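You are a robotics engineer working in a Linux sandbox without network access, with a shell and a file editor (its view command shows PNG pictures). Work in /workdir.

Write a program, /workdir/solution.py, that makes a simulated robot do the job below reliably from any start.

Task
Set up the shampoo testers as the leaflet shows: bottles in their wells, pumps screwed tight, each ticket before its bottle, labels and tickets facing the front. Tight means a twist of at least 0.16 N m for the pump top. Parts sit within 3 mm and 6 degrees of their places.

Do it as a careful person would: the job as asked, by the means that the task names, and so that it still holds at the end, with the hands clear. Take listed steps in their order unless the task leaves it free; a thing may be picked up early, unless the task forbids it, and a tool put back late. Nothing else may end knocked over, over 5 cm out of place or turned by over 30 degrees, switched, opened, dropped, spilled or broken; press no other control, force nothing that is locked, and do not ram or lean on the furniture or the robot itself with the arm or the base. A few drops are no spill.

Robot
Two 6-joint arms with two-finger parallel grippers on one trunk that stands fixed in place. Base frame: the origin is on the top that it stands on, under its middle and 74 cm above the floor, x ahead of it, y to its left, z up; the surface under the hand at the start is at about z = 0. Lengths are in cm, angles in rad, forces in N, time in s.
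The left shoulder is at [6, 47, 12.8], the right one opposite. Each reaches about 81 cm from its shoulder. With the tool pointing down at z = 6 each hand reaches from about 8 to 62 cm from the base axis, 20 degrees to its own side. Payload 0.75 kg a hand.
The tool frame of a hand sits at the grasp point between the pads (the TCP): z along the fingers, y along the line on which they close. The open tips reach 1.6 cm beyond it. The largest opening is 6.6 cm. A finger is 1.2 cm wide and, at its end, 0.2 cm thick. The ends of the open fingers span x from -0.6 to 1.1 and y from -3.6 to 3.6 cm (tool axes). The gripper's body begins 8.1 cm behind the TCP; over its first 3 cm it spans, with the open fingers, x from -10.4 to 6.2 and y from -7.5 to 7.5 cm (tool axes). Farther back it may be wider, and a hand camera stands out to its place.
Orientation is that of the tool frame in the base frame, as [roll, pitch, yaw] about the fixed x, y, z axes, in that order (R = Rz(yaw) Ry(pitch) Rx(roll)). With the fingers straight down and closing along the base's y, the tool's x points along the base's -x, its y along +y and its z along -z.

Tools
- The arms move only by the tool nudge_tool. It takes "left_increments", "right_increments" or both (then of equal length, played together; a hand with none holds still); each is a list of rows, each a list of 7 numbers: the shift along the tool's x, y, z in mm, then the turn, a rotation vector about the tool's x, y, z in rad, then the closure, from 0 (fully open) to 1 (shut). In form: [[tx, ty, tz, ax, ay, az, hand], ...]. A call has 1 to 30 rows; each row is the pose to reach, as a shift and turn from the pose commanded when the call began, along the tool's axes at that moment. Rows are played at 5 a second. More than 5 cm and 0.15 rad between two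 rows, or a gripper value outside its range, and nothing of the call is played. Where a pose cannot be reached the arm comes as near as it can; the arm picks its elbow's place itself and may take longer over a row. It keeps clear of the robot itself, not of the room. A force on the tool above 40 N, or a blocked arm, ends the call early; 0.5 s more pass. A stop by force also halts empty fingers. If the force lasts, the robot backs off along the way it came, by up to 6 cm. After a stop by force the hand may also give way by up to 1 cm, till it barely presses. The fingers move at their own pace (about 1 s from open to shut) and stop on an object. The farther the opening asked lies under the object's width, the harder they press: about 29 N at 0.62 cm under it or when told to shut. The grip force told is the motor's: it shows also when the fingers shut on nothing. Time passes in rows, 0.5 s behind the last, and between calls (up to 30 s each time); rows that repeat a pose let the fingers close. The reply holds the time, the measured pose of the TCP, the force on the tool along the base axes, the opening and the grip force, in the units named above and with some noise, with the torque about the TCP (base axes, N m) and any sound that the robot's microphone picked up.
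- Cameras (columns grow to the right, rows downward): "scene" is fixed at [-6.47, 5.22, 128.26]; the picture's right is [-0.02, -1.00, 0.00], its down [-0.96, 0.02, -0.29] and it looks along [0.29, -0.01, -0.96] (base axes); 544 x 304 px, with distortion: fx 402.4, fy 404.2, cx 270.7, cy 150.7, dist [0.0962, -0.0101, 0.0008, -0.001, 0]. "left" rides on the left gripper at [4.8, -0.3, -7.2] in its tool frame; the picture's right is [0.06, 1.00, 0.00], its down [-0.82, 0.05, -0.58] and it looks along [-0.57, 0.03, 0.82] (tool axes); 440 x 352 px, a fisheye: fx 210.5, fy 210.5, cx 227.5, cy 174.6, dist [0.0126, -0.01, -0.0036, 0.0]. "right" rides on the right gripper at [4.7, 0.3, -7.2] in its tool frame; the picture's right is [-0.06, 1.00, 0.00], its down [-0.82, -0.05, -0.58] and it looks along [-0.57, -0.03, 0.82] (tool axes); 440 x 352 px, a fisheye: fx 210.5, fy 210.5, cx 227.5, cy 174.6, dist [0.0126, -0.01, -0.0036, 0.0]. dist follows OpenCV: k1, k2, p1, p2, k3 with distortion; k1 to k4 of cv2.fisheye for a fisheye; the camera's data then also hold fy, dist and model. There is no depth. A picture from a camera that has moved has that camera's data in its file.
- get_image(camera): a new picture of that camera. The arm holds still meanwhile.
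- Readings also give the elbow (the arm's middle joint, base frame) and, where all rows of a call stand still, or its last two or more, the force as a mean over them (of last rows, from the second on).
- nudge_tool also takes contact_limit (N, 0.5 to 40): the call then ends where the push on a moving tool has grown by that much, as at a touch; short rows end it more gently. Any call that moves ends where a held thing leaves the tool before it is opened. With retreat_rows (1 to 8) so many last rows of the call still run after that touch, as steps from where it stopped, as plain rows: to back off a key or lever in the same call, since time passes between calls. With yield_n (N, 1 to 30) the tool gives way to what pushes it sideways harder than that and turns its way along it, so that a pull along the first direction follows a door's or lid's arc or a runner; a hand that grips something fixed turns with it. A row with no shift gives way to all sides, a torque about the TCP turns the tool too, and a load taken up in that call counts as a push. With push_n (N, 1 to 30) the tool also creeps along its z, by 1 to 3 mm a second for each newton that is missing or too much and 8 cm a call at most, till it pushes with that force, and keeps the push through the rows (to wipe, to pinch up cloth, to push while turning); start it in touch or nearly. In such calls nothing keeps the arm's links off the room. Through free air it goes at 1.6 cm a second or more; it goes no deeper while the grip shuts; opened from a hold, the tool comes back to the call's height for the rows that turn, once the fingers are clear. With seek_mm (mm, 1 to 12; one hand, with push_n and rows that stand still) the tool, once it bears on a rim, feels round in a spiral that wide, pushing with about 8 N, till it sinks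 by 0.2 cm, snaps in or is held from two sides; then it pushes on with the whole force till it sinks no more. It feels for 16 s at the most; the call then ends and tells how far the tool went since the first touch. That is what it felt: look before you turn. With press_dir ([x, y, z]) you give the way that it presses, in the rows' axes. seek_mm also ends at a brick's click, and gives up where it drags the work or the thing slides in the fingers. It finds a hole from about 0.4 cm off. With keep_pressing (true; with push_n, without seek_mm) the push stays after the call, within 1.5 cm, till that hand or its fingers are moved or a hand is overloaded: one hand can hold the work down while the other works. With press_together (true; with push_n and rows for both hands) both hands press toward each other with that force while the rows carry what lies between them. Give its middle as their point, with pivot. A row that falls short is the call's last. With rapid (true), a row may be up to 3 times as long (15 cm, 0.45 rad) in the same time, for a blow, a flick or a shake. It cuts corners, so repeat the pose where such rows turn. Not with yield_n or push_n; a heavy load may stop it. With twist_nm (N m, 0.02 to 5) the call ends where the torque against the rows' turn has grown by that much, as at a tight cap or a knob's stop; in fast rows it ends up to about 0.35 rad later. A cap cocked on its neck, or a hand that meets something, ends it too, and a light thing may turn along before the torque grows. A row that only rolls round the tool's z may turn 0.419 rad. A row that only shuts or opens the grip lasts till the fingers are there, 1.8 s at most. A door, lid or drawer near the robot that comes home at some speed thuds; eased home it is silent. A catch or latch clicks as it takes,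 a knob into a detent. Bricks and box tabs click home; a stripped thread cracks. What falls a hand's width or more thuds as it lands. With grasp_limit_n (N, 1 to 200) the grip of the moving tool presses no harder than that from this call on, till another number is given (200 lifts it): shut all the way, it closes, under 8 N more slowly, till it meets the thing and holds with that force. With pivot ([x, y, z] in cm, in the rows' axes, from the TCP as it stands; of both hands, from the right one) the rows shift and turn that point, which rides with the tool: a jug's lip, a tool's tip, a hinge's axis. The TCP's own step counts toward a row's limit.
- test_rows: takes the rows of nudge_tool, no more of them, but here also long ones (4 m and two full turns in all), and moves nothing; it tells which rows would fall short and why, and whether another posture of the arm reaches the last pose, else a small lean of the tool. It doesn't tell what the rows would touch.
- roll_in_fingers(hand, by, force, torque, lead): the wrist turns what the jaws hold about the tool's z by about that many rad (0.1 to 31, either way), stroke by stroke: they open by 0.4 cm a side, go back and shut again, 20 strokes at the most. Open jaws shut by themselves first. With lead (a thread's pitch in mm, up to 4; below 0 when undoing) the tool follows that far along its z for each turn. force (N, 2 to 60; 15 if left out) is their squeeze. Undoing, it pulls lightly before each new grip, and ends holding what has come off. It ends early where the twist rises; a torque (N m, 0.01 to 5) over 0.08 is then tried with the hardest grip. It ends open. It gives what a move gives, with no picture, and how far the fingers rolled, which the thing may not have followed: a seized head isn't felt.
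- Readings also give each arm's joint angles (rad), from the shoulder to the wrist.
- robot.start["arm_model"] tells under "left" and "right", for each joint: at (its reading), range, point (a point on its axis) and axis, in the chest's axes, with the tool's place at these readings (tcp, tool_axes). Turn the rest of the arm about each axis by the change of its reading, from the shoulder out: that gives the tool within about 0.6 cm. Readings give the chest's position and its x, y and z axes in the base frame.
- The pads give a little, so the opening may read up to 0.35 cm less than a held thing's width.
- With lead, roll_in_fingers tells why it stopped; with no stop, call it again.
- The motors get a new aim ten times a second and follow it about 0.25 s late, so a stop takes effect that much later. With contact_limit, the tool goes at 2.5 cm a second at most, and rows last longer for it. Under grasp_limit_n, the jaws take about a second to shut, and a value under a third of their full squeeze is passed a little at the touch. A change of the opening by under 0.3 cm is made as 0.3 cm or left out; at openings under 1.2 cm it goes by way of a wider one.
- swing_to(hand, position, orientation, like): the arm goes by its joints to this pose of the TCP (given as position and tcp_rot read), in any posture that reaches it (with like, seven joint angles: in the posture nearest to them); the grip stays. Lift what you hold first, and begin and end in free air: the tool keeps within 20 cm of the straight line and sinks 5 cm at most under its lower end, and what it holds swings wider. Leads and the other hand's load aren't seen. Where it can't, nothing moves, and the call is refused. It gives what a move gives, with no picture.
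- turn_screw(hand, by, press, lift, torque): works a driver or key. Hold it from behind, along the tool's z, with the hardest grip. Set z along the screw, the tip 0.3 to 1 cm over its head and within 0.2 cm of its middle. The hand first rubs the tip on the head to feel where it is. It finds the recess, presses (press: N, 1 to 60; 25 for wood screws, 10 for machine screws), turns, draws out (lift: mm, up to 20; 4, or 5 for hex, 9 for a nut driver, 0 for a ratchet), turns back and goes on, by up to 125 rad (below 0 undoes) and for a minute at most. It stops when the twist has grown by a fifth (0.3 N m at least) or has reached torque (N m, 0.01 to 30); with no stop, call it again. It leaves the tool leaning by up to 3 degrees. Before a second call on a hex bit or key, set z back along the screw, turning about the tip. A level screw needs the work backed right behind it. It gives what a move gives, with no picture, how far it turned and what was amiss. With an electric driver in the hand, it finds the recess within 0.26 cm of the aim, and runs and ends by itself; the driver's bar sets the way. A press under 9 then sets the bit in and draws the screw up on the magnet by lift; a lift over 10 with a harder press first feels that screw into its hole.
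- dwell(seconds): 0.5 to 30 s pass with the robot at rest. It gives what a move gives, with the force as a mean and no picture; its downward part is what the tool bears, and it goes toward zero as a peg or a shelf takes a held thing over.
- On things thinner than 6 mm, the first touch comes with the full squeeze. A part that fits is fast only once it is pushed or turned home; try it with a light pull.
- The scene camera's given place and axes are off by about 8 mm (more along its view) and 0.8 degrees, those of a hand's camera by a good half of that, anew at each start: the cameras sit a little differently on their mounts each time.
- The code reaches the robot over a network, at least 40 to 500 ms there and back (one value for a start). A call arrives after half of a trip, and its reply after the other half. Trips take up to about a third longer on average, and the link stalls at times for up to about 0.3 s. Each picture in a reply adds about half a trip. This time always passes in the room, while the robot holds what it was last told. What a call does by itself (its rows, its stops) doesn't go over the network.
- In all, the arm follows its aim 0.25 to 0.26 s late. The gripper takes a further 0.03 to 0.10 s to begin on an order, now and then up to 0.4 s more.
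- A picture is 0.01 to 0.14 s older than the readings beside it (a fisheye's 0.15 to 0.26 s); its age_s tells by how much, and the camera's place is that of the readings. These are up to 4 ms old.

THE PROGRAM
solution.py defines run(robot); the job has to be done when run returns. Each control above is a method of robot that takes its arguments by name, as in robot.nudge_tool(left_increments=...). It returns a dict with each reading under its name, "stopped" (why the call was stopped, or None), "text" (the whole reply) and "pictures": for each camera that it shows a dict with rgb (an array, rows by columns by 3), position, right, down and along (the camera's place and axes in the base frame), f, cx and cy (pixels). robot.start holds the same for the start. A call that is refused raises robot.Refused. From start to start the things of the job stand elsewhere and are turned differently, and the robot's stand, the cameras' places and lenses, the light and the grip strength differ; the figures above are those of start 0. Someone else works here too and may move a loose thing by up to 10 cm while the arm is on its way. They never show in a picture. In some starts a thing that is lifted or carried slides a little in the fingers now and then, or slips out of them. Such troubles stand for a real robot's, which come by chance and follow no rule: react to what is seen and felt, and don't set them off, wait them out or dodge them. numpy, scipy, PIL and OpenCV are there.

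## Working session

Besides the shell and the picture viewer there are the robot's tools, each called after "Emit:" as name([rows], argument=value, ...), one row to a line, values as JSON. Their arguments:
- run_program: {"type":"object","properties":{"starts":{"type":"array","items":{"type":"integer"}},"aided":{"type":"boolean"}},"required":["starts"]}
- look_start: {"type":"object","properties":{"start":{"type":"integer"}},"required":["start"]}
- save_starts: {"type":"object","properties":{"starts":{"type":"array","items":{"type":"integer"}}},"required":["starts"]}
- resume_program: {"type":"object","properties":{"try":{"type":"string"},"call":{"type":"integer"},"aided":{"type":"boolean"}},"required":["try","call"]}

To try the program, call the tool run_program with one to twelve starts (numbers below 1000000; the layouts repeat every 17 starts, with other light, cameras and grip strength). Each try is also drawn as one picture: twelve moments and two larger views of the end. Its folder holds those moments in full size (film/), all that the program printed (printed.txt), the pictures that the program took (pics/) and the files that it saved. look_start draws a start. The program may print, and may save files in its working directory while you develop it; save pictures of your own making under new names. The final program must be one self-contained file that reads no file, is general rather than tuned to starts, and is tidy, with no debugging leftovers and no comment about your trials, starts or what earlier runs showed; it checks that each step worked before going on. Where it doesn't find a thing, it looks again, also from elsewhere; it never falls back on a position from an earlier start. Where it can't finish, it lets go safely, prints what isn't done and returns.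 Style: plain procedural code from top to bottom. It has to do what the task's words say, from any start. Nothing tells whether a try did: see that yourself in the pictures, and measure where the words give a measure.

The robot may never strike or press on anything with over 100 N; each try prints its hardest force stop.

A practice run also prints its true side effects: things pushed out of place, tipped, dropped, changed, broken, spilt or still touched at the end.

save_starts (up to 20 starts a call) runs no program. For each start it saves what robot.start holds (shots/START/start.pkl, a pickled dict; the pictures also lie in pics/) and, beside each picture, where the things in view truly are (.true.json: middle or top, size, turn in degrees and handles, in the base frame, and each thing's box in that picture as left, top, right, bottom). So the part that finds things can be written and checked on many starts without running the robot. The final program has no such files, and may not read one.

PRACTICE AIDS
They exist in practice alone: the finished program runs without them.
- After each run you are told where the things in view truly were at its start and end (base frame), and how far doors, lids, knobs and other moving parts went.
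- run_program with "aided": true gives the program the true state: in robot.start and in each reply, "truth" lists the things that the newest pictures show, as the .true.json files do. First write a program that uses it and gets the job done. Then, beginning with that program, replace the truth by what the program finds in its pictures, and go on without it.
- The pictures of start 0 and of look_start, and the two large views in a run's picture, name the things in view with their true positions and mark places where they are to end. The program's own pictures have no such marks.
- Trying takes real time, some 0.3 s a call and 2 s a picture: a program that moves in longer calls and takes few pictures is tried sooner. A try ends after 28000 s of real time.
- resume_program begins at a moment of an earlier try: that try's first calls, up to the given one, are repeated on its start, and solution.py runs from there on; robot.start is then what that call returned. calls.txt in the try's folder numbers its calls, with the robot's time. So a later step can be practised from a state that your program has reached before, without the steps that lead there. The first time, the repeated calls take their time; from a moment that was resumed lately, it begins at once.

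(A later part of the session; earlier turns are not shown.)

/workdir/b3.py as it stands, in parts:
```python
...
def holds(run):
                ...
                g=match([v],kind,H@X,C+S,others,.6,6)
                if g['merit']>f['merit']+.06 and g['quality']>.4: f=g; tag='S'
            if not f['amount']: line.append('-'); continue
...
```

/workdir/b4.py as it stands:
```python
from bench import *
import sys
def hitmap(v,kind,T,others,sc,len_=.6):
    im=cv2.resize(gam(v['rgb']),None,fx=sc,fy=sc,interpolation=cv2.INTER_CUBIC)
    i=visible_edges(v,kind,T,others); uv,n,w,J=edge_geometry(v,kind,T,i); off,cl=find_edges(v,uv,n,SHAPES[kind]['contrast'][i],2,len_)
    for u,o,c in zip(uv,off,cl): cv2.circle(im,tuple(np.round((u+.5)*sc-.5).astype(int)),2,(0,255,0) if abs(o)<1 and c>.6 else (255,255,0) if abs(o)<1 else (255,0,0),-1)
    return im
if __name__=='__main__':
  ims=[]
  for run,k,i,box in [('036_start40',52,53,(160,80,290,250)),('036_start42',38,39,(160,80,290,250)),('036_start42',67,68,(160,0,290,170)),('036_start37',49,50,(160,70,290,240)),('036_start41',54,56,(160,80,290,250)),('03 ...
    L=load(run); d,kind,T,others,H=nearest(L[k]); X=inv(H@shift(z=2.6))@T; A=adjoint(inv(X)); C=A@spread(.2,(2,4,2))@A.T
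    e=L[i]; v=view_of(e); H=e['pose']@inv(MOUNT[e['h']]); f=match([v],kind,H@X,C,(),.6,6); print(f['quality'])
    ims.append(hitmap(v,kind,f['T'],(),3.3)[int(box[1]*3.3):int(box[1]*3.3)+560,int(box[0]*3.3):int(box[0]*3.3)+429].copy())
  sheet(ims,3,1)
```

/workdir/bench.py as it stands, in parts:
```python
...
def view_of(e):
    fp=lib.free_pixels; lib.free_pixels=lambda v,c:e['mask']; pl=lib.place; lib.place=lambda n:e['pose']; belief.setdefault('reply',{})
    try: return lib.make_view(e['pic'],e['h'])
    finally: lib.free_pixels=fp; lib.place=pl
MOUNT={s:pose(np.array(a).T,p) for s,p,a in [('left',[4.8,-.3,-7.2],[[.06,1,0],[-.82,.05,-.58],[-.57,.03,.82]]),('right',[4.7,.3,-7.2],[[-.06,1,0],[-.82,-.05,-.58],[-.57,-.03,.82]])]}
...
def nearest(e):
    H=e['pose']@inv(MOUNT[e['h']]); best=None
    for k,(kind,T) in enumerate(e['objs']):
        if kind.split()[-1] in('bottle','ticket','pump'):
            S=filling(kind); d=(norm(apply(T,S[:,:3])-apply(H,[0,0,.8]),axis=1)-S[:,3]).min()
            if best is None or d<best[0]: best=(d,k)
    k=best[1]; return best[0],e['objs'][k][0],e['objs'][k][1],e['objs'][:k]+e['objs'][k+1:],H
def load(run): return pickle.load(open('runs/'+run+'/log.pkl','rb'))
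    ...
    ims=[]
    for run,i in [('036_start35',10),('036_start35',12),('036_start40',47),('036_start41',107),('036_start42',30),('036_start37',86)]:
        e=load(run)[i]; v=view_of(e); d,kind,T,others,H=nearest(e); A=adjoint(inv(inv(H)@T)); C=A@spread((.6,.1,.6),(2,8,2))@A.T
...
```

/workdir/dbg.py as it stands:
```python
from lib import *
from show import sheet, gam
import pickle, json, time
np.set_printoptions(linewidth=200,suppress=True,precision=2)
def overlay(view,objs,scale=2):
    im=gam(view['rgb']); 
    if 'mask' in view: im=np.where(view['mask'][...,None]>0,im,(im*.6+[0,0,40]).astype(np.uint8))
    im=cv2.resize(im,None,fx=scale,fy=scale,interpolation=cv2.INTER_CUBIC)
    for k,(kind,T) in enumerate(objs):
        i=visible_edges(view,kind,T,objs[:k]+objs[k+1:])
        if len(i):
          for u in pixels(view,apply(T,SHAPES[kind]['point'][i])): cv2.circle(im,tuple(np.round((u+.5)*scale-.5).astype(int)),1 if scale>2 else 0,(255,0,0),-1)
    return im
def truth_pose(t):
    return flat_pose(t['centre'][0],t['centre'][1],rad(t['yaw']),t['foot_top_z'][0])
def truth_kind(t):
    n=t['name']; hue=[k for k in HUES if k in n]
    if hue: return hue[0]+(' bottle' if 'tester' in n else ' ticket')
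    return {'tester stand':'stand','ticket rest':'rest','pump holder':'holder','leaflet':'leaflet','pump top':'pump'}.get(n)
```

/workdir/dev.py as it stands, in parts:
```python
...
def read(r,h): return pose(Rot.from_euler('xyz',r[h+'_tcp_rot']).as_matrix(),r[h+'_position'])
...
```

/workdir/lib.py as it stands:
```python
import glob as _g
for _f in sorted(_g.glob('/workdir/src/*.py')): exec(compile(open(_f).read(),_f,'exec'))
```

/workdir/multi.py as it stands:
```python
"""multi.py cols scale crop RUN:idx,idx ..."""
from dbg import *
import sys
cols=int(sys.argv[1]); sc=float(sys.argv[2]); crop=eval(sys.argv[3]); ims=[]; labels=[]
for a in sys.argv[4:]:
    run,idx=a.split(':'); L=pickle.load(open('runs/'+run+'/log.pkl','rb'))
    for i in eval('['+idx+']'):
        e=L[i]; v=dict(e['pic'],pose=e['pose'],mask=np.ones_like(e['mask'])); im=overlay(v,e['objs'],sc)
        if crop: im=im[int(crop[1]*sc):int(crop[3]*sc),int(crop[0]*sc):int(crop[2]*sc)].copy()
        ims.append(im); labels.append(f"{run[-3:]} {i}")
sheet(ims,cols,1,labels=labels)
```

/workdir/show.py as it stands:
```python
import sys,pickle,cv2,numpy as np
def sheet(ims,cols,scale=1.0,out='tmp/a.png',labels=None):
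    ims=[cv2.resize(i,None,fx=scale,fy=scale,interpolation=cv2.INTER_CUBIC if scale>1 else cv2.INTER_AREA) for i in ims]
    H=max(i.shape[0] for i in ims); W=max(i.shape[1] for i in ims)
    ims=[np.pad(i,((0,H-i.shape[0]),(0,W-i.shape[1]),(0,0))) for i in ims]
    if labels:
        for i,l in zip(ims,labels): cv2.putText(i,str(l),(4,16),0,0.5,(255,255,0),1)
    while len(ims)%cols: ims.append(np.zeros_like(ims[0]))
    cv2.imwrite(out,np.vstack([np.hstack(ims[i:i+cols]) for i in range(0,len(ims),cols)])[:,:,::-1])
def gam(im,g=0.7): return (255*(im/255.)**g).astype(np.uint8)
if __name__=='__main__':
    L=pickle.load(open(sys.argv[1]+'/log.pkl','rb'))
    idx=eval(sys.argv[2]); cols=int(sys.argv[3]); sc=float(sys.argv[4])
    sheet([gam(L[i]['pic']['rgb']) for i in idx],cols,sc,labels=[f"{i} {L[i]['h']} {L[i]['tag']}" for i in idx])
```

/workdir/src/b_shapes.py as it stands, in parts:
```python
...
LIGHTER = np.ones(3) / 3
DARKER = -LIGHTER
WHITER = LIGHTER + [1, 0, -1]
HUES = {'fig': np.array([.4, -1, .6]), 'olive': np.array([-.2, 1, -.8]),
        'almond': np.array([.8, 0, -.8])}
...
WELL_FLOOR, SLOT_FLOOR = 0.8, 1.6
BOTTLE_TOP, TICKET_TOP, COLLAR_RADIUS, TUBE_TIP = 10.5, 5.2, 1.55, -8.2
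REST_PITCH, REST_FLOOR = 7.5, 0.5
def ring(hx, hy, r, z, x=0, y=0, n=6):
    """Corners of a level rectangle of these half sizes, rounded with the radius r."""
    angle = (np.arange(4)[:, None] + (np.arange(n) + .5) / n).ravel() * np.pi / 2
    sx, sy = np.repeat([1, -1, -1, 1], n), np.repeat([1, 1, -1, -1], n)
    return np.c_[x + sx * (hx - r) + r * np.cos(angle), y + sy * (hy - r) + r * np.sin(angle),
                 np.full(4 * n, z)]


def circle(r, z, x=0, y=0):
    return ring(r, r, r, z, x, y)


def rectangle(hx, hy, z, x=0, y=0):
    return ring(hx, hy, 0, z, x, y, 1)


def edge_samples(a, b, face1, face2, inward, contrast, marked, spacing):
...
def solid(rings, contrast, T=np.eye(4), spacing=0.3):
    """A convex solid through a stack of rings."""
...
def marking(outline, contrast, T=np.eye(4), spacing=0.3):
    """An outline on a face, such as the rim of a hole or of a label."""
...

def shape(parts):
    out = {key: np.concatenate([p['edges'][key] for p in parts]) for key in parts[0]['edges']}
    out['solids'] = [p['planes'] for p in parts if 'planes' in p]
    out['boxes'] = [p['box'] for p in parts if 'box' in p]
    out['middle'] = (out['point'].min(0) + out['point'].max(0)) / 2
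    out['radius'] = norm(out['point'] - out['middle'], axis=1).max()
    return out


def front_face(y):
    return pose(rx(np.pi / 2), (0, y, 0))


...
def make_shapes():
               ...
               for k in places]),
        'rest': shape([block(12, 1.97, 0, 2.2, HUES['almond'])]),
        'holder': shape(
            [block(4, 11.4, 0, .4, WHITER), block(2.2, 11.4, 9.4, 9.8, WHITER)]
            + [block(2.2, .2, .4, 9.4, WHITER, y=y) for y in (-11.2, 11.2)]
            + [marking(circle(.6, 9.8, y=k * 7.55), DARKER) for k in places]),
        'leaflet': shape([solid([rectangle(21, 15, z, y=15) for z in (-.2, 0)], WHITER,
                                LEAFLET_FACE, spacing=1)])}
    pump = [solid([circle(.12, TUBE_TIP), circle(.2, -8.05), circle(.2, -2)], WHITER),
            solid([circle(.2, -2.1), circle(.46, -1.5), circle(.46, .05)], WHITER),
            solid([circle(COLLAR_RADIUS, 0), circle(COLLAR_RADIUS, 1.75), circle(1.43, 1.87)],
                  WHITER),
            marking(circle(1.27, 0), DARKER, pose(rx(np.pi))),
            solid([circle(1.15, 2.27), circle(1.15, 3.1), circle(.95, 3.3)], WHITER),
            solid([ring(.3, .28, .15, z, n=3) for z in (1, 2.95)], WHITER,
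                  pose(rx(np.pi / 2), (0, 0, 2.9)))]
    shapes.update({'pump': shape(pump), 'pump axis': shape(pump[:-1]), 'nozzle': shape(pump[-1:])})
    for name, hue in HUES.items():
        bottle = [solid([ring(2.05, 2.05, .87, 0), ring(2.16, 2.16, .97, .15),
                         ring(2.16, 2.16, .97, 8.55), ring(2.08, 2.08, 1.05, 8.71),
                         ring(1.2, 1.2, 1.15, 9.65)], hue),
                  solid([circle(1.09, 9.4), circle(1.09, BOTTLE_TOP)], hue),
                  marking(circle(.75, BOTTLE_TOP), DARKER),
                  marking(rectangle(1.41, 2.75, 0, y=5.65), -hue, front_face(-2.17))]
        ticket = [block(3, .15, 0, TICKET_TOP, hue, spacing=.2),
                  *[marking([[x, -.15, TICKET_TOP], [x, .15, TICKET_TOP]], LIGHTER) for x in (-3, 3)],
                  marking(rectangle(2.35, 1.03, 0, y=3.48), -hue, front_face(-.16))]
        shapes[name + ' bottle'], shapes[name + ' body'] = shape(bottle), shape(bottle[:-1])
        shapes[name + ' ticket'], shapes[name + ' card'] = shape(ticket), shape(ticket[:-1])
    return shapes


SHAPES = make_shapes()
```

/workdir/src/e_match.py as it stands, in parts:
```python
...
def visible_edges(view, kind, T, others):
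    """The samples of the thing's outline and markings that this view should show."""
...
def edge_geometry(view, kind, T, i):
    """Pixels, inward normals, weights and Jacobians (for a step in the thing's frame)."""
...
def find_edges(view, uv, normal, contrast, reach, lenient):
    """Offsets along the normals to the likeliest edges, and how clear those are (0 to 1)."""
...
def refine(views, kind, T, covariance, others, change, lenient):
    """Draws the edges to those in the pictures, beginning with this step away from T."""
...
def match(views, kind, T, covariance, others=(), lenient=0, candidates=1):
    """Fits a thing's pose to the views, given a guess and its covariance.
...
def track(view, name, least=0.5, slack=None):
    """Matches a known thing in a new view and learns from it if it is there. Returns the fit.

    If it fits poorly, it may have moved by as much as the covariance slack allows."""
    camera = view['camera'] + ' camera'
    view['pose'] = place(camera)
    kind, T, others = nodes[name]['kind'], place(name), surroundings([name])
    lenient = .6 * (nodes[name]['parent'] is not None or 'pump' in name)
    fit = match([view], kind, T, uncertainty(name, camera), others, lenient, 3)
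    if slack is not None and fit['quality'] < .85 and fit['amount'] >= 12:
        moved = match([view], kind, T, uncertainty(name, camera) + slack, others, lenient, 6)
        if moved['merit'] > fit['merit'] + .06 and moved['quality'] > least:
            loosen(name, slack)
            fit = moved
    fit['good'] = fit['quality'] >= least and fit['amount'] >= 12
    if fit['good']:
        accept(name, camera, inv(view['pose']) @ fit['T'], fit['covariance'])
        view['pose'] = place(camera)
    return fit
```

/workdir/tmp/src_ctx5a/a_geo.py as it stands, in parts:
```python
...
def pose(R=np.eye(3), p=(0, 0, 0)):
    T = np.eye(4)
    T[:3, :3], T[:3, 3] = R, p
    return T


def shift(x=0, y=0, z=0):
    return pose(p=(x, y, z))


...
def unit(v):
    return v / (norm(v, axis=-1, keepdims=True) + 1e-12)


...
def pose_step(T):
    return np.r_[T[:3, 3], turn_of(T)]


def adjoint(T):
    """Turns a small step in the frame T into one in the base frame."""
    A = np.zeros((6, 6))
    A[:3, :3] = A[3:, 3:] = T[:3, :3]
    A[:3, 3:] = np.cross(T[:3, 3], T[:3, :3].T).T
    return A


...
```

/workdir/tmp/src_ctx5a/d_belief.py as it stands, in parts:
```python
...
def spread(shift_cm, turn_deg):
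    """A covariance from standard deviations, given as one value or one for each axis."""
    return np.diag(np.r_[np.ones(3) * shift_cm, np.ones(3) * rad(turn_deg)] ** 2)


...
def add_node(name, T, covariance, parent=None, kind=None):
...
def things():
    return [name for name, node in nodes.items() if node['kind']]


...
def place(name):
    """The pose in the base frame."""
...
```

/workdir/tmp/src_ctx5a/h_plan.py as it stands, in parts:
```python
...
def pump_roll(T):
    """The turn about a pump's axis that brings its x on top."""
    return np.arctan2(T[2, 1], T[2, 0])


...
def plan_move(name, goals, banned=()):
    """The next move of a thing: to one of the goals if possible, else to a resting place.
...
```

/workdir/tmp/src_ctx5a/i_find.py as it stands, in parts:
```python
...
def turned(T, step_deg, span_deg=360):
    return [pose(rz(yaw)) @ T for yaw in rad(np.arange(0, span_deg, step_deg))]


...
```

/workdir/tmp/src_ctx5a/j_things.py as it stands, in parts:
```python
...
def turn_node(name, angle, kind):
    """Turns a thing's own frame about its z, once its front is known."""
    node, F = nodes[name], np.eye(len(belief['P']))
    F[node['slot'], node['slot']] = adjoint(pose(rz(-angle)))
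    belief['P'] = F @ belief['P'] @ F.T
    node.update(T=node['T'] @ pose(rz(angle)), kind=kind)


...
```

View /workdir/tmp/a.png

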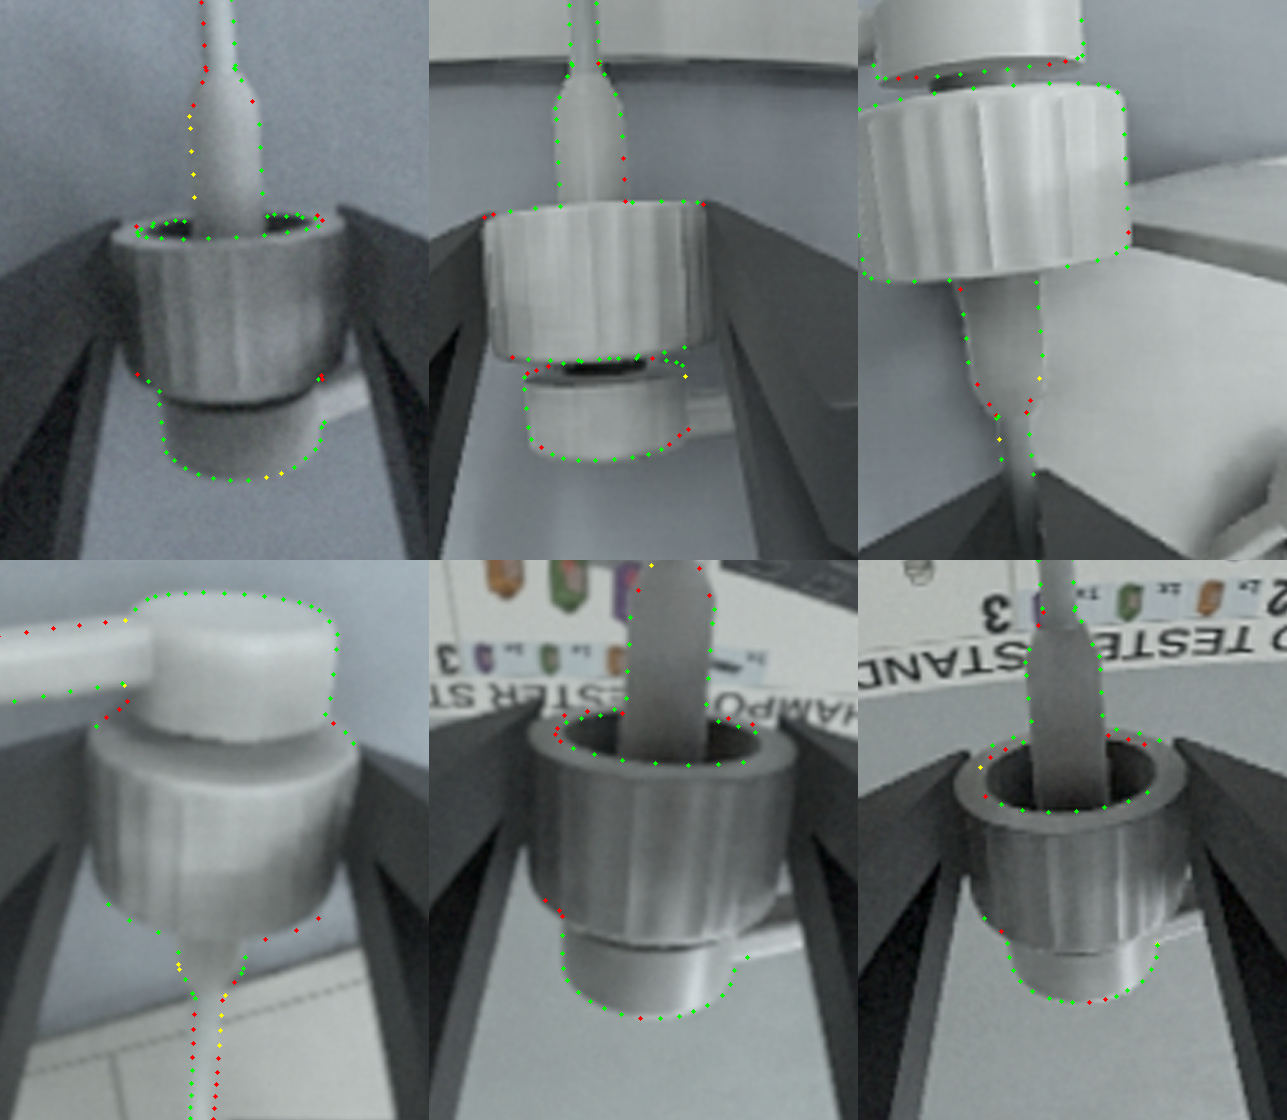

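```bash
cd /workdir && cat > b5.py <<'E'
from bench import *
import sys,b3h
def rim(r,z,inward):
    V=circle(r,z); W=np.roll(V,-1,0); face=unit((V+W)*[1,1,0])
    return dict(edges=edge_samples(V,W,face,face,np.tile([0,0,inward],(len(V),1)),LIGHTER,True,.3))
P=dict(tr=.2,tip=-8.2,cr=.46,c1=-1.5,c2=-1.8,c2r=.36,c3=-2.05,R=1.55,h=1.75,h2=1.87,R2=1.43,ri=1.24,hr=1.15,z0=2.27,z1=3.1,z2=3.3,hr2=.95,nw=.3,nh=.28,nl=2.95,nz=2.9,rimz=1.8)
def build(p):
    g=type('o',(),p)
    parts=[solid([circle(g.tr*.6,g.tip),circle(g.tr,g.tip+.15),circle(g.tr,-1.9)],WHITER),
      solid([circle(g.tr,g.c3),circle(g.c2r,g.c2),circle(g.cr,g.c1),circle(g.cr,.05)],WHITER),
      solid([circle(g.R,0),circle(g.R,g.h),circle(g.R2,g.h2)],WHITER),
      marking(circle(g.ri,0),DARKER,pose(rx(np.pi))),
      solid([circle(g.hr,g.z0),circle(g.hr,g.z1),circle(g.hr2,g.z2)],WHITER),
      solid([ring(g.nw,g.nh,.15,z,n=3) for z in (1,g.nl)],WHITER,pose(rx(np.pi/2),(0,0,g.nz))),
      rim(g.R,0,1),rim(g.R-.02,g.rimz,-1),rim(g.hr,g.z0,1)]
    SHAPES['pump']=shape(parts)
D=[]
for run in ['036_start35','036_start37','036_start39','036_start40','036_start41','036_start42']:
    L=load(run)
    for h in b3h.holds(run):
        d,kind,T,others,H=nearest(L[h[1][0]])
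        if kind!='pump': continue
        D.append([view_of(L[h[1][0]]),T])
        X=inv(H@shift(z=2.6))@T; A=adjoint(inv(X)); C=A@spread(.2,(2,4,2))@A.T
        for i,l in h[2:4]:
            e=L[i]; v=view_of(e); H=e['pose']@inv(MOUNT[e['h']]); f=match([v],kind,H@X,C,(),.6,6)
            if f['quality']>.6: D.append([v,f['T']])
print(len(D)); C=spread(.1,2)
def total(update=False):
    s=0;q=0
    for d in D:
        f=refine([d[0]],'pump',d[1],C,(),np.zeros(6),.6); T=f['T']
        i=visible_edges(d[0],'pump',T,()); uv,n,w,J=edge_geometry(d[0],'pump',T,i); off,cl=find_edges(d[0],uv,n,SHAPES['pump']['contrast'][i],2,.6)
        s+=(w*cl)@np.exp(-(off/.8)**2)/w.sum(); q+=f['quality']
        if update: d[1]=T
    return s/len(D),q/len(D)
build(P); total(True); best=total(True); print(best)
for step in (.03,.02):
    for k in P:
        for sg in (1,-1):
            moved=False
            while True:
                Q=dict(P); Q[k]+=sg*step*(.4 if k in('tr','cr') else 3 if k in('tip','c1','nl') else 1); build(Q); t=total()
                if t[0]>best[0]+.0005: P,best,moved=Q,t,True
                else: break
            if moved: break
    build(P); best=total(True); print(best,{k:round(v,2) for k,v in P.items()},flush=True)
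E
sed -n '1,11p' b3.py > b3h.py; time python b5.py
```

```text
70
(np.float64(0.5599126001612226), np.float64(0.7115404498967206))
(np.float64(0.6659264582283068), np.float64(0.7944809001807618)) {'tr': 0.21, 'tip': -8.2, 'cr': 0.48, 'c1': -1.59, 'c2': -1.89, 'c2r': 0.36, 'c3': -2.05, 'R': 1.58, 'h': 1.81, 'h2': 1.9, 'R2': 1.46, 'ri': 1.15, 'hr': 1.15, 'z0': 2.24, 'z1': 3.13, 'z2': 3.3, 'hr2': 0.95, 'nw': 0.33, 'nh': 0.34, 'nl': 2.86, 'nz': 2.9, 'rimz': 1.86}
(np.float64(0.6786313330674217), np.float64(0.801435698722585)) {'tr': 0.22, 'tip': -8.2, 'cr': 0.48, 'c1': -1.59, 'c2': -1.89, 'c2r': 0.36, 'c3': -2.05, 'R': 1.58, 'h': 1.79, 'h2': 1.9, 'R2': 1.48, 'ri': 1.15, 'hr': 1.15, 'z0': 2.24, 'z1': 3.13, 'z2': 3.3, 'hr2': 0.95, 'nw': 0.33, 'nh': 0.34, 'nl': 2.86, 'nz': 2.9, 'rimz': 1.86}
real	0m58.314s
user	0m58.306s
sys	0m0.336s
```

```bash
cd /workdir && python - <<'E'
s=open('src/b_shapes.py').read()
a=s.index("    pump = [solid"); b=s.index("    for name, hue in HUES.items()")
s=s[:a]+'''    axis = [solid([circle(.13, TUBE_TIP), circle(.22, -8.05), circle(.22, -1.9)], WHITER),
            solid([circle(.22, -2.05), circle(.36, -1.89), circle(.48, -1.6), circle(.48, .05)], WHITER),
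            solid([circle(COLLAR_RADIUS, 0), circle(COLLAR_RADIUS, 1.8), circle(1.48, 1.9)], WHITER),
            solid([circle(1.15, 2.24), circle(1.15, 3.13), circle(.95, 3.3)], WHITER)]
    nozzle = [solid([ring(.33, .33, .15, z, n=3) for z in (1, 2.9)], WHITER,
                    pose(rx(np.pi / 2), (0, 0, 2.9)))]
    details = [marking(circle(1.15, 0), DARKER, pose(rx(np.pi))), rim(COLLAR_RADIUS, 0, 1),
               rim(1.56, 1.86, -1), rim(1.15, 2.24, 1)]
    shapes.update({'pump': shape(axis + nozzle + details), 'pump axis': shape(axis),
                   'nozzle': shape(nozzle)})
'''+s[b:]
s=s.replace("def shape(parts):",'''def rim(r, z, inward):
    """The end of a round part, which shows wherever the part's side does."""
    V = circle(r, z)
    W = np.roll(V, -1, 0)
    face = unit((V + W) * [1, 1, 0])
    return dict(edges=edge_samples(V, W, face, face, np.tile([0, 0, inward], (len(V), 1)), LIGHTER,
                                   True, .3))


def shape(parts):''')
s=s.replace("10.5, 5.2, 1.55, -8.2","10.5, 5.2, 1.58, -8.2")
open('src/b_shapes.py','w').write(s)
E
cat > b6.py <<'E'
from bench import *
import sys,b3h
P=dict(hw=2.16,r=.97,z1=8.55,hw2=2.08,r2=1.05,z2=8.71,hw3=1.2,r3=1.15,z3=9.65,nr=1.09,top=10.5,bore=.75,lw=1.41,l0=2.9,l1=8.4,hw0=2.05,z0=.15)
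def build(p):
    g=type('o',(),p)
    for name,hue in HUES.items():
        SHAPES[name+' bottle']=shape([solid([ring(g.hw0,g.hw0,g.r-.1,0),ring(g.hw,g.hw,g.r,g.z0),ring(g.hw,g.hw,g.r,g.z1),ring(g.hw2,g.hw2,g.r2,g.z2),ring(g.hw3,g.hw3,min(g.r3,g.hw3),g.z3)],hue),
          solid([circle(g.nr,9.4),circle(g.nr,g.top)],hue),marking(circle(g.bore,g.top),DARKER),marking(rectangle(g.lw,(g.l1-g.l0)/2,0,y=(g.l1+g.l0)/2),-hue,front_face(-g.hw-.01))])
D=[]
for run in ['036_start35','036_start37','036_start39','036_start40','036_start41','036_start42']:
    L=load(run)
    for h in b3h.holds(run):
        for i,l in h[:5:2]+h[1:2]:
            d,kind,T,others,H=nearest(L[i])
            if 'bottle' not in kind: continue
            v=view_of(L[i]); f=match([v],kind,T,spread(.1,2),others,.6,3)
            if f['quality']>.6: D.append([v,f['T'],kind])
print(len(D)); C=spread(.1,2)
def total(update=False):
    s=0;q=0
    for d in D:
        f=refine([d[0]],d[2],d[1],C,(),np.zeros(6),.6); T=f['T']
        i=visible_edges(d[0],d[2],T,()); uv,n,w,J=edge_geometry(d[0],d[2],T,i); off,cl=find_edges(d[0],uv,n,SHAPES[d[2]]['contrast'][i],2,.6)
        s+=(w*cl)@np.exp(-(off/.8)**2)/w.sum(); q+=f['quality']
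        if update: d[1]=T
    return s/len(D),q/len(D)
build(P); total(True); best=total(True); print(best)
for step in (.04,.02):
    for k in P:
        if k in('hw','top'): continue
        for sg in (1,-1):
            moved=False
            while True:
                Q=dict(P); Q[k]+=sg*step; build(Q); t=total()
                if t[0]>best[0]+.001: P,best,moved=Q,t,True
                else: break
            if moved: break
    build(P); best=total(True); print(best,{k:round(v,2) for k,v in P.items()},flush=True)
E
time python b6.py; sed -i 's/+.06 and/+.1 and/' b3.py; python b3.py 036_start35 036_start37 036_start39 036_start40 036_start41 036_start42 | grep pump
```

```text
70
(np.float64(0.6979697495968032), np.float64(0.8319466729427746))
(np.float64(0.7662799343281012), np.float64(0.9201707616056812)) {'hw': 2.16, 'r': 1.01, 'z1': 8.51, 'hw2': 2.08, 'r2': 1.01, 'z2': 8.71, 'hw3': 1.2, 'r3': 1.15, 'z3': 9.65, 'nr': 1.01, 'top': 10.5, 'bore': 0.75, 'lw': 1.37, 'l0': 2.9, 'l1': 8.4, 'hw0': 2.05, 'z0': 0.15}
(np.float64(0.8195159411338991), np.float64(0.9237920905870325)) {'hw': 2.16, 'r': 1.05, 'z1': 8.45, 'hw2': 2.06, 'r2': 1.01, 'z2': 8.71, 'hw3': 1.2, 'r3': 1.15, 'z3': 9.65, 'nr': 1.01, 'top': 10.5, 'bore': 0.77, 'lw': 1.37, 'l0': 2.9, 'l1': 8.4, 'hw0': 2.05, 'z0': 0.27}
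35 32 pump 77 71 73
35 38 pump 86(-0.2,0.1,-4) 81 84 35
37 30 pump 79 79 80 85 86
37 50 pump 57S(0.1,0.6,2) 59 59
37 56 pump 86(-0.0,-0.2,-4) 78 80 81 79
37 77 pump 84
37 86 pump 84
37 95 pump 83
39 27 pump 67 86 87 84 83
39 48 pump 76 90 89 82 87
39 69 pump 64(0.0,0.2,-4) 73 76 87S 84
40 41 pump 74 72 77
40 47 pump 81 83 84
40 53 pump 81 87 84
40 59 pump 80 74 75 74S(-1.4,-0.2,7) 74 75 80
40 88 pump 69 76 79 84 87
40 107 pump 86 71 79 82 79
41 28 pump 79 77 79
41 34 pump 88 77 77 83 81
41 55 pump 71 83 82 86 87
41 74 pump 84 79 79 81 78
42 30 pump 87
42 39 pump 75 67S(-0.5,0.5,2) 66
42 45 pump 83 87S(-0.1,0.2,5) 85 89 89
42 68 pump 82 83S(0.2,0.5,-17) 84
42 74 pump 71 77 87 80 85
real	0m39.267s
user	0m39.113s
sys	0m0.548s
```

```bash
cd /workdir && python - <<'E'
s=open('src/b_shapes.py').read()
a=s.index("        bottle = [solid"); b=s.index("        ticket = [block")
s=s[:a]+'''        bottle = [solid([ring(2.05, 2.05, .95, 0), ring(2.16, 2.16, 1.05, .25),
                         ring(2.16, 2.16, 1.05, 8.45), ring(2.06, 2.06, 1.01, 8.71),
                         ring(1.2, 1.2, 1.15, 9.65)], hue),
                  solid([circle(1.01, 9.4), circle(1.01, BOTTLE_TOP)], hue),
                  marking(circle(.77, BOTTLE_TOP), DARKER),
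                  marking(rectangle(1.37, 2.75, 0, y=5.65), -hue, front_face(-2.17))]
'''+s[b:]
open('src/b_shapes.py','w').write(s)
E
cat > b4b.py <<'E'
from b4 import *
ims=[]
for run,k,i,box in [('036_start42',38,39,(160,60)),('036_start42',38,40,(160,60)),('036_start42',44,46,(160,60)),('036_start37',49,50,(160,80)),('036_start39',68,69,(160,60)),('036_start40',87,88,(160,60))]:
    L=load(run); d,kind,T,others,H=nearest(L[k]); X=inv(H@shift(z=2.6))@T; A=adjoint(inv(X)); C=A@spread(.2,(2,4,2))@A.T; S=A@spread((.6,.1,.7),(2,8,2))@A.T
    e=L[i]; v=view_of(e); H=e['pose']@inv(MOUNT[e['h']]); f=match([v],kind,H@X,C,(),.6,6); g=match([v],kind,H@X,C+S,(),.6,6); print(f['quality'],f['merit'],g['quality'],g['merit'],pose_step(inv(H)@f['T']@inv(X)),pose_step(inv(H)@g['T']@inv(X)))
    ims.append(hitmap(v,kind,f['T'],(),2.8)[int(box[1]*2.8):int(box[1]*2.8)+520,int(box[0]*2.8):int(box[0]*2.8)+380].copy())
sheet(ims,3,1)
E
python b4b.py
```

```text
0.7631524464501893 0.6788484600088369 0.7630015524903715 0.6797565200838823 [ 0.1  -0.03 -0.04  0.   -0.02 -0.01] [ 0.11 -0.04 -0.05  0.   -0.02 -0.01]
0.7464550363444985 0.6435106845228263 0.8066759702426963 0.7070912157853895 [-0.23  0.01  0.2  -0.    0.09 -0.01] [-0.31  0.01  0.3   0.01  0.08 -0.  ]
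0.8680182524643956 0.7565121351066774 0.8516543012277036 0.7519210266923205 [-0.23 -0.03  0.24 -0.    0.08 -0.01] [-0.27 -0.04  0.3  -0.    0.07 -0.01]
0.442179241547175 0.3681048462111016 0.5735031007755533 0.499467695592203 [ 0.15  0.05  0.48 -0.02 -0.01  0.  ] [ 0.14  0.07  0.64 -0.02  0.04 -0.01]
0.6529996653208029 0.5583588463399595 0.6204191492859483 0.5373597433718134 [-0.01  0.2   0.22 -0.   -0.07 -0.02] [-0.03  0.2   0.27  0.   -0.09 -0.02]
0.6935815664593081 0.5665798004416662 0.6909707990757867 0.571913642498935 [ 0.02  0.05  0.12  0.07  0.02 -0.03] [ 0.03  0.06  0.11  0.08  0.01 -0.03]
```

View /workdir/tmp/a.png

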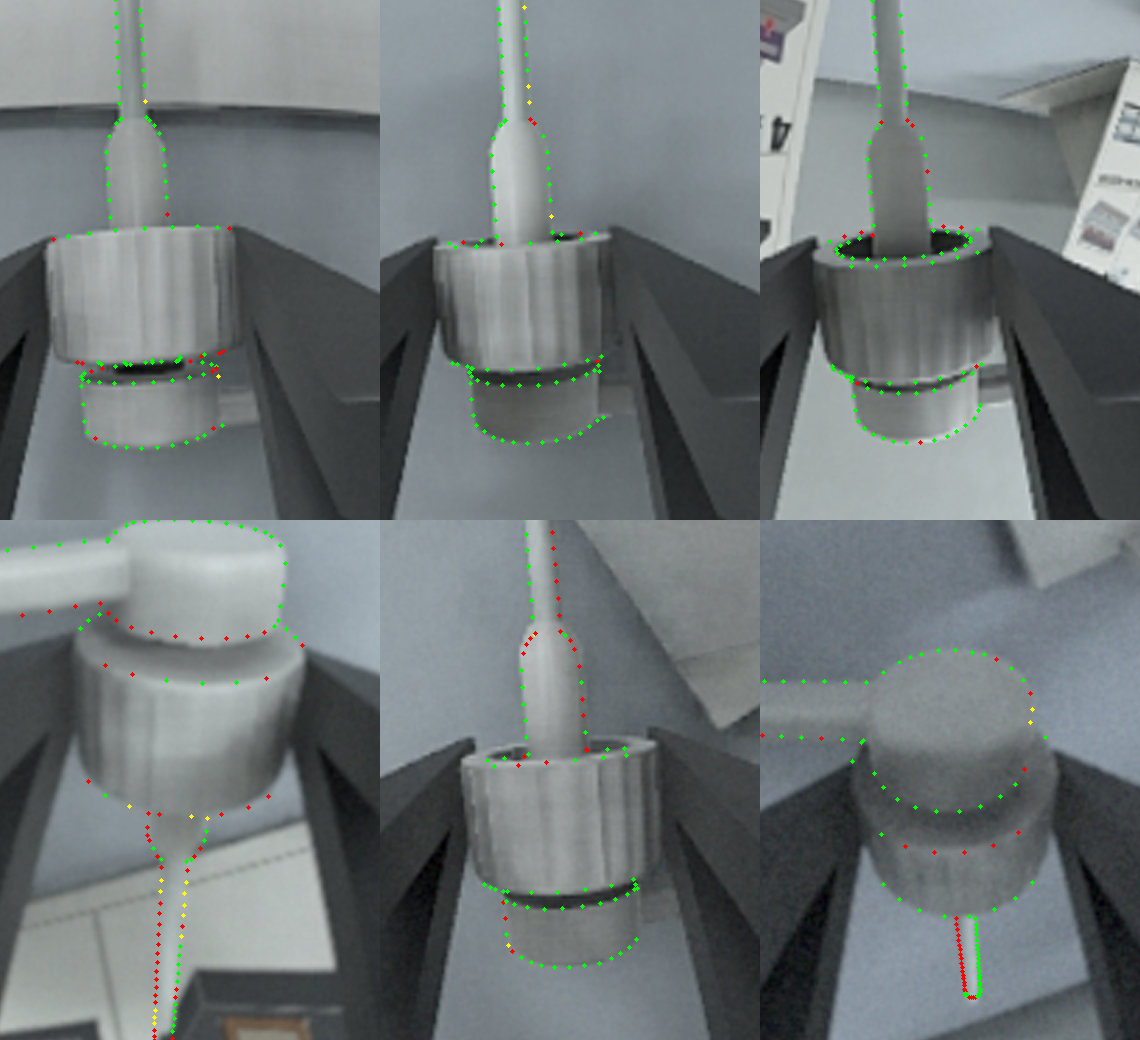

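```bash
cd /workdir && sed -i "s/fit\['merit'\] + .06/fit['merit'] + .08/" src/e_match.py; cat t20.py | head -40; ls tmp/found* | head -20; python - <<'E'
import json,glob
t=json.load(open(glob.glob('/workdir/shots/8/pics/*scene*.true.json')[0]))
print([x for x in (t if isinstance(t,list) else t['things']) if 'pump top' in x['name']][0])
E
```

```text
from t17 import *
ims=[]
for st in eval(sys.argv[1]):
    s,L,tr=load(st); begin_belief(s); V=views_of(L); t0=time.time(); out=[]
    T={truth_kind(t):t for t in tr}
    find_stand(V)
    for n in ('rest','holder','leaflet'): find_fixture(V,n)
    out.append(str([n for n in ('stand','rest','holder','leaflet') if not is_known(n)])+''.join(h[0] for h in read_leaflet(V) or 'N')+'%.1f %.1f'%belief['lf'])
    for h in HUES: find_bottle(V,h); find_ticket(V,h)
    for n in [h+k for k in (' bottle',' ticket') for h in HUES]:
        ok=find_label(V,n); e=rel_err(place(n),T[n],tr); bad=abs(wrap(yaw_of(place(n))-rad(T[n]['yaw'])))>.1
        out.append(''.join(f'{9*p:.0f}' for p in sorted(belief['plain']))+('?' if not ok else 'WRONG'+e if bad else ''))
    belief['pq']=[]; find_pumps(V,PUMPS) if len(sys.argv)>2 else 0; A=place('stand')@inv(truth_pose(T['stand']))
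    for n,q in zip(PUMPS,belief['pq']):
        ok=find_nozzle(V,n); out.append(f"{q*100:.0f}{perr(place(n),tr,A)} {belief['nz'][0]*100:.0f}/{belief['nz'][1]*100:.0f}"+(f" r{np.degrees(wrap(pump_roll(place(n))+np.pi/2)):.0f}" if ok else '?'))
    map_clutter(V)
    print(st,'|'.join(out),round(time.time()-t0),flush=True)
    if len(sys.argv)>2: pickle.dump((nodes,belief,V,tr),open(f'tmp/found{st}.pkl','wb'))
tmp/found17.pkl
tmp/found18.pkl
tmp/found19.pkl
tmp/found20.pkl
tmp/found21.pkl
tmp/found22.pkl
tmp/found23.pkl
tmp/found24.pkl
tmp/found25.pkl
tmp/found26.pkl
tmp/found27.pkl
tmp/found28.pkl
tmp/found29.pkl
tmp/found30.pkl
tmp/found31.pkl
tmp/found32.pkl
{'name': 'pump top', 'centre': [28.8, -19.1, 1.3], 'size': [3.1, 4.6, 11.5], 'yaw': -95.0, 'tilt': 90, 'foot_top_z': [-1.1, 3.6], 'box': [329, 126, 350, 156]}
```

```bash
cd /workdir && export OMP_NUM_THREADS=1 OPENBLAS_NUM_THREADS=1; cat t17.py | head -20; (python t20.py "range(17,25)" p > tmp/o1.txt 2>&1 & python t20.py "range(25,33)" p > tmp/o2.txt 2>&1; wait); cat tmp/o1.txt tmp/o2.txt | sed 's/^\([0-9]*\) \[\]/\1 /' | cut -c1-220
```

```text
from t15 import *
from exp import pump_from_truth
LYING=pose(ry(np.pi/2),(0,0,COLLAR_RADIUS))
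def perr(T,tr,A):
    best=None
    for t in tr:
        if t['name']=='pump top':
            P=A@pump_from_truth(t,0); d=norm(apply(T,[0,0,-2.37])-apply(A,t['centre']))
            if best is None or d<best[0]: best=(d,np.degrees(np.arccos(np.clip(P[:3,2]@T[:3,2],-1,1))))
    return f"({best[0]:.1f},{best[1]:.0f})"
if __name__=='__main__':
 for st in eval(sys.argv[1]):
    V,tr=restore(st); A=known(V,tr); t0=time.time()
    P=by_colour(V,'pump axis','white',turned(LYING,10),[1.5],12,(GRID[...,0]>2)&(GRID[...,0]<64),surroundings()); t1=time.time()
    H=place('holder')
    Q=by_edges(V,'pump axis',[shift(*H[:2,3],.4)@T for T in turned(LYING,15)],(12,6),8); t2=time.time()
    out=[]
    for T in P+Q:
        f=match(V,'pump axis',T,spread(.5,(7,7,FIXED)),surroundings()); out.append(f"{f['quality']*100:.0f}"+('' if f['quality']<.35 else perr(f['T'],tr,A)))
    print(st,' '.join(out[:len(P)]),'|',' '.join(out[len(P):]),f'{t1-t0:.0f} {t2-t1:.0f} {time.time()-t2:.0f}',flush=True)
17 foa1.4 0.7|0478|1446|1489|07|16|18|82(0.9,2) 63/30 r114|82(0.8,13) 37/20?|77(0.8,2) 62/40 r112 27
18 foa1.2 0.6|2447?|1447?|1449|18|08|14?|81(0.8,1) 69/35 r106|80(0.5,1) 48/31 r120|62(0.7,1) 60/27 r105 25
19 foa1.4 0.7|1446|0444|0477|18|09|17|78(0.7,1) 50/20 r117|73(1.1,1) 45/22?|70(0.9,1) 28/19? 23
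20 foa1.5 0.7|0458|0456|0668|48|49|49|83(0.8,1) 63/30 r107|74(0.6,163) 62/35 r51|66(0.9,1) 53/32 r104 23
21 foa1.4 0.7|1467|0467|0478|48|48|48|85(0.9,1) 72/29 r107|81(0.7,1) 62/35 r108|66(1.2,3) 21/20? 22
22 foa1.3 0.7|1567|1448?|0349|48|48|49|73(0.7,2) 41/20?|66(0.8,1) 66/44 r-115|68(0.6,1) 51/34 r89 23
23 foa1.2 0.6|1245?|0447|0478|48|48|48|84(0.7,7) 50/25 r89|86(0.6,1) 59/26 r107|61(0.9,2) 41/21? 22
24 foa1.4 0.7|2447?|0447|1447|45?|48|49|83(0.9,1) 51/28 r107|82(0.6,0) 64/35 r106|71(0.8,4) 70/32 r103 28
25 foa1.4 0.7|2246?|2447?|0459|48|48|49|75(0.9,1) 57/37 r109|72(0.9,2) 44/32?|68(0.9,1) 41/34? 25
26 foa1.4 0.7|2446?|2447?|1448|17|17|19|82(0.7,179) 74/34 r-50|79(1.1,1) 47/28 r110|79(0.8,1) 61/22 r107 30
27 foa1.3 0.6|4447?|2448?|0448|46|48|49|64(1.0,36) 61/35 r89|53(1.1,1) 45/23 r104|50(0.7,176) 61/27 r89 24
28 foa1.3 0.6|1344?|1446?|1488|47|48|48|74(0.8,3) 37/28?|72(0.9,4) 41/38?|55(1.5,2) 40/24? 23
29 foa1.4 0.7|0357|0447|1579|18|16|29|76(0.7,1) 58/22 r104|74(0.8,3) 55/28 r106|73(0.8,3) 57/26 r89 25
30 foa1.2 0.6|0244?|0447|0449|48|48|48|82(0.7,1) 58/30 r103|77(0.7,0) 52/22 r107|66(1.0,13) 46/23 r130 24
31 foa1.5 0.7|1378?|0447|1489|28|37|39|86(0.9,2) 42/39?|85(1.0,1) 50/27 r106|76(0.9,2) 52/27 r106 23
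32 foa1.1 0.7|0447|0458|0578|27|28|39|74(0.8,1) 64/19 r105|70(0.8,2) 61/29 r106|66(0.8,8) 63/23 r91 24
```

```bash
cd /workdir && cat > p1.py <<'E'
"""offline planner test on the found beliefs"""
import lib,sys
from dbg import *
def restore(st):
    a,b,V,tr=pickle.load(open(f'tmp/found{st}.pkl','rb')); nodes.clear(); nodes.update(a); belief.clear(); belief.update(b)
    for s in MIRROR: nodes[s+' arm']['offsets']*=0
    for n in things():
        if 'pump' in n and nodes[n]['kind']!='pump': turn_node(n,pump_roll(place(n))+np.pi/2-rad(107),'pump')
        elif 'bottle' in n or 'ticket' in n: nodes[n]['kind']=n
    return V,tr
def brief(x):
    if x is None: return 'NONE'
    G=x['grasp']['T']; return f"{x['side'][0]}{np.degrees(np.arccos(-G[2,2])):.0f}w{x['grasp']['width']:.1f}c{x['cost']:.1f}"+('' if x['final'] else '>')
def follow(name,support,goals):
    out=[]
    for _ in range(4):
        plan=plan_move(name,[place(support)@g for g in goals]); out.append(brief(plan))
        if not plan: break
        add_node(name,plan['to'],spread(.1,1),None,nodes[name]['kind'])
        if plan['final']: break
    return ''.join(out)
if __name__=='__main__':
  for st in eval(sys.argv[1]):
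    restore(st); t=time.time(); out=[]
    for k,h in enumerate(HUES): add_node(h+' bottle',shift((k-1)*9.5,WELL_Y,WELL_FLOOR),spread(.1,1),'stand',h+' bottle')
    for h,p in zip(HUES,PUMPS): out.append(follow(p,h+' bottle',turned(shift(z=SEATED),15)))
    print(st-17,' | '.join(out),round(time.time()-t),flush=True)
E
export OMP_NUM_THREADS=1 OPENBLAS_NUM_THREADS=1; (python p1.py "range(17,25)" > tmp/o1.txt 2>&1 & python p1.py "range(25,33)" > tmp/o2.txt 2>&1; wait); cat tmp/o1.txt tmp/o2.txt
```

```text
0 r80w3.1c1.5 | r90w0.9c3.5>r80w3.1c1.4 | r80w3.1c1.5 4
1 r100w3.1c2.7>r80w3.1c1.4 | r80w3.1c1.8 | l70w3.1c1.8 7
2 l80w3.1c1.4 | r80w3.1c1.4 | r120w0.4c4.4>r80w3.1c1.4 4
3 r70w3.1c2.5 | l80w3.1c3.3>l80w3.1c2.0 | r70w3.1c3.6>r80w3.1c1.7 16
4 r70w3.1c2.5 | l80w3.1c1.7 | r110w0.9c4.0>r70w3.1c1.7 5
5 r70w3.1c2.7 | r80w3.1c1.4 | r70w3.1c1.9 3
6 r110w3.1c3.9>r70w3.1c2.3 | r70w3.1c3.3 | r80w3.1c2.6 4
7 l80w3.1c1.8 | r90w3.1c4.1>r70w3.1c2.3 | r70w3.1c2.0 4
8 r100w0.9c5.0>r70w3.1c2.3 | r60w3.1c2.4>r80w3.1c1.4 | NONE 22
9 NONE | r70w3.1c2.3 | l90w3.1c1.9 2
10 NONE | r80w3.1c2.7 | l70w3.1c2.2 2
11 r120w3.1c4.1>r70w3.1c2.3 | r100w0.4c5.1>r80w3.1c1.7 | r80w3.1c2.0 5
12 l120w3.1c3.4>l80w3.1c1.4 | r70w3.1c1.6 | r90w0.9c3.9>r80w3.1c1.3 4
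13 r80w0.4c4.6>l80w3.1c1.4 | r110w0.9c3.6>r80w3.1c1.4 | r90w3.1c4.3>r70w3.1c1.7 6
14 r90w0.9c3.9>r80w3.1c1.4 | r90w0.4c4.3>r80w3.1c1.4 | r80w3.1c1.4 4
15 r60w3.1c2.4 | l90w3.1c4.4>l70w3.1c2.3 | r60w3.1c2.2 13
```

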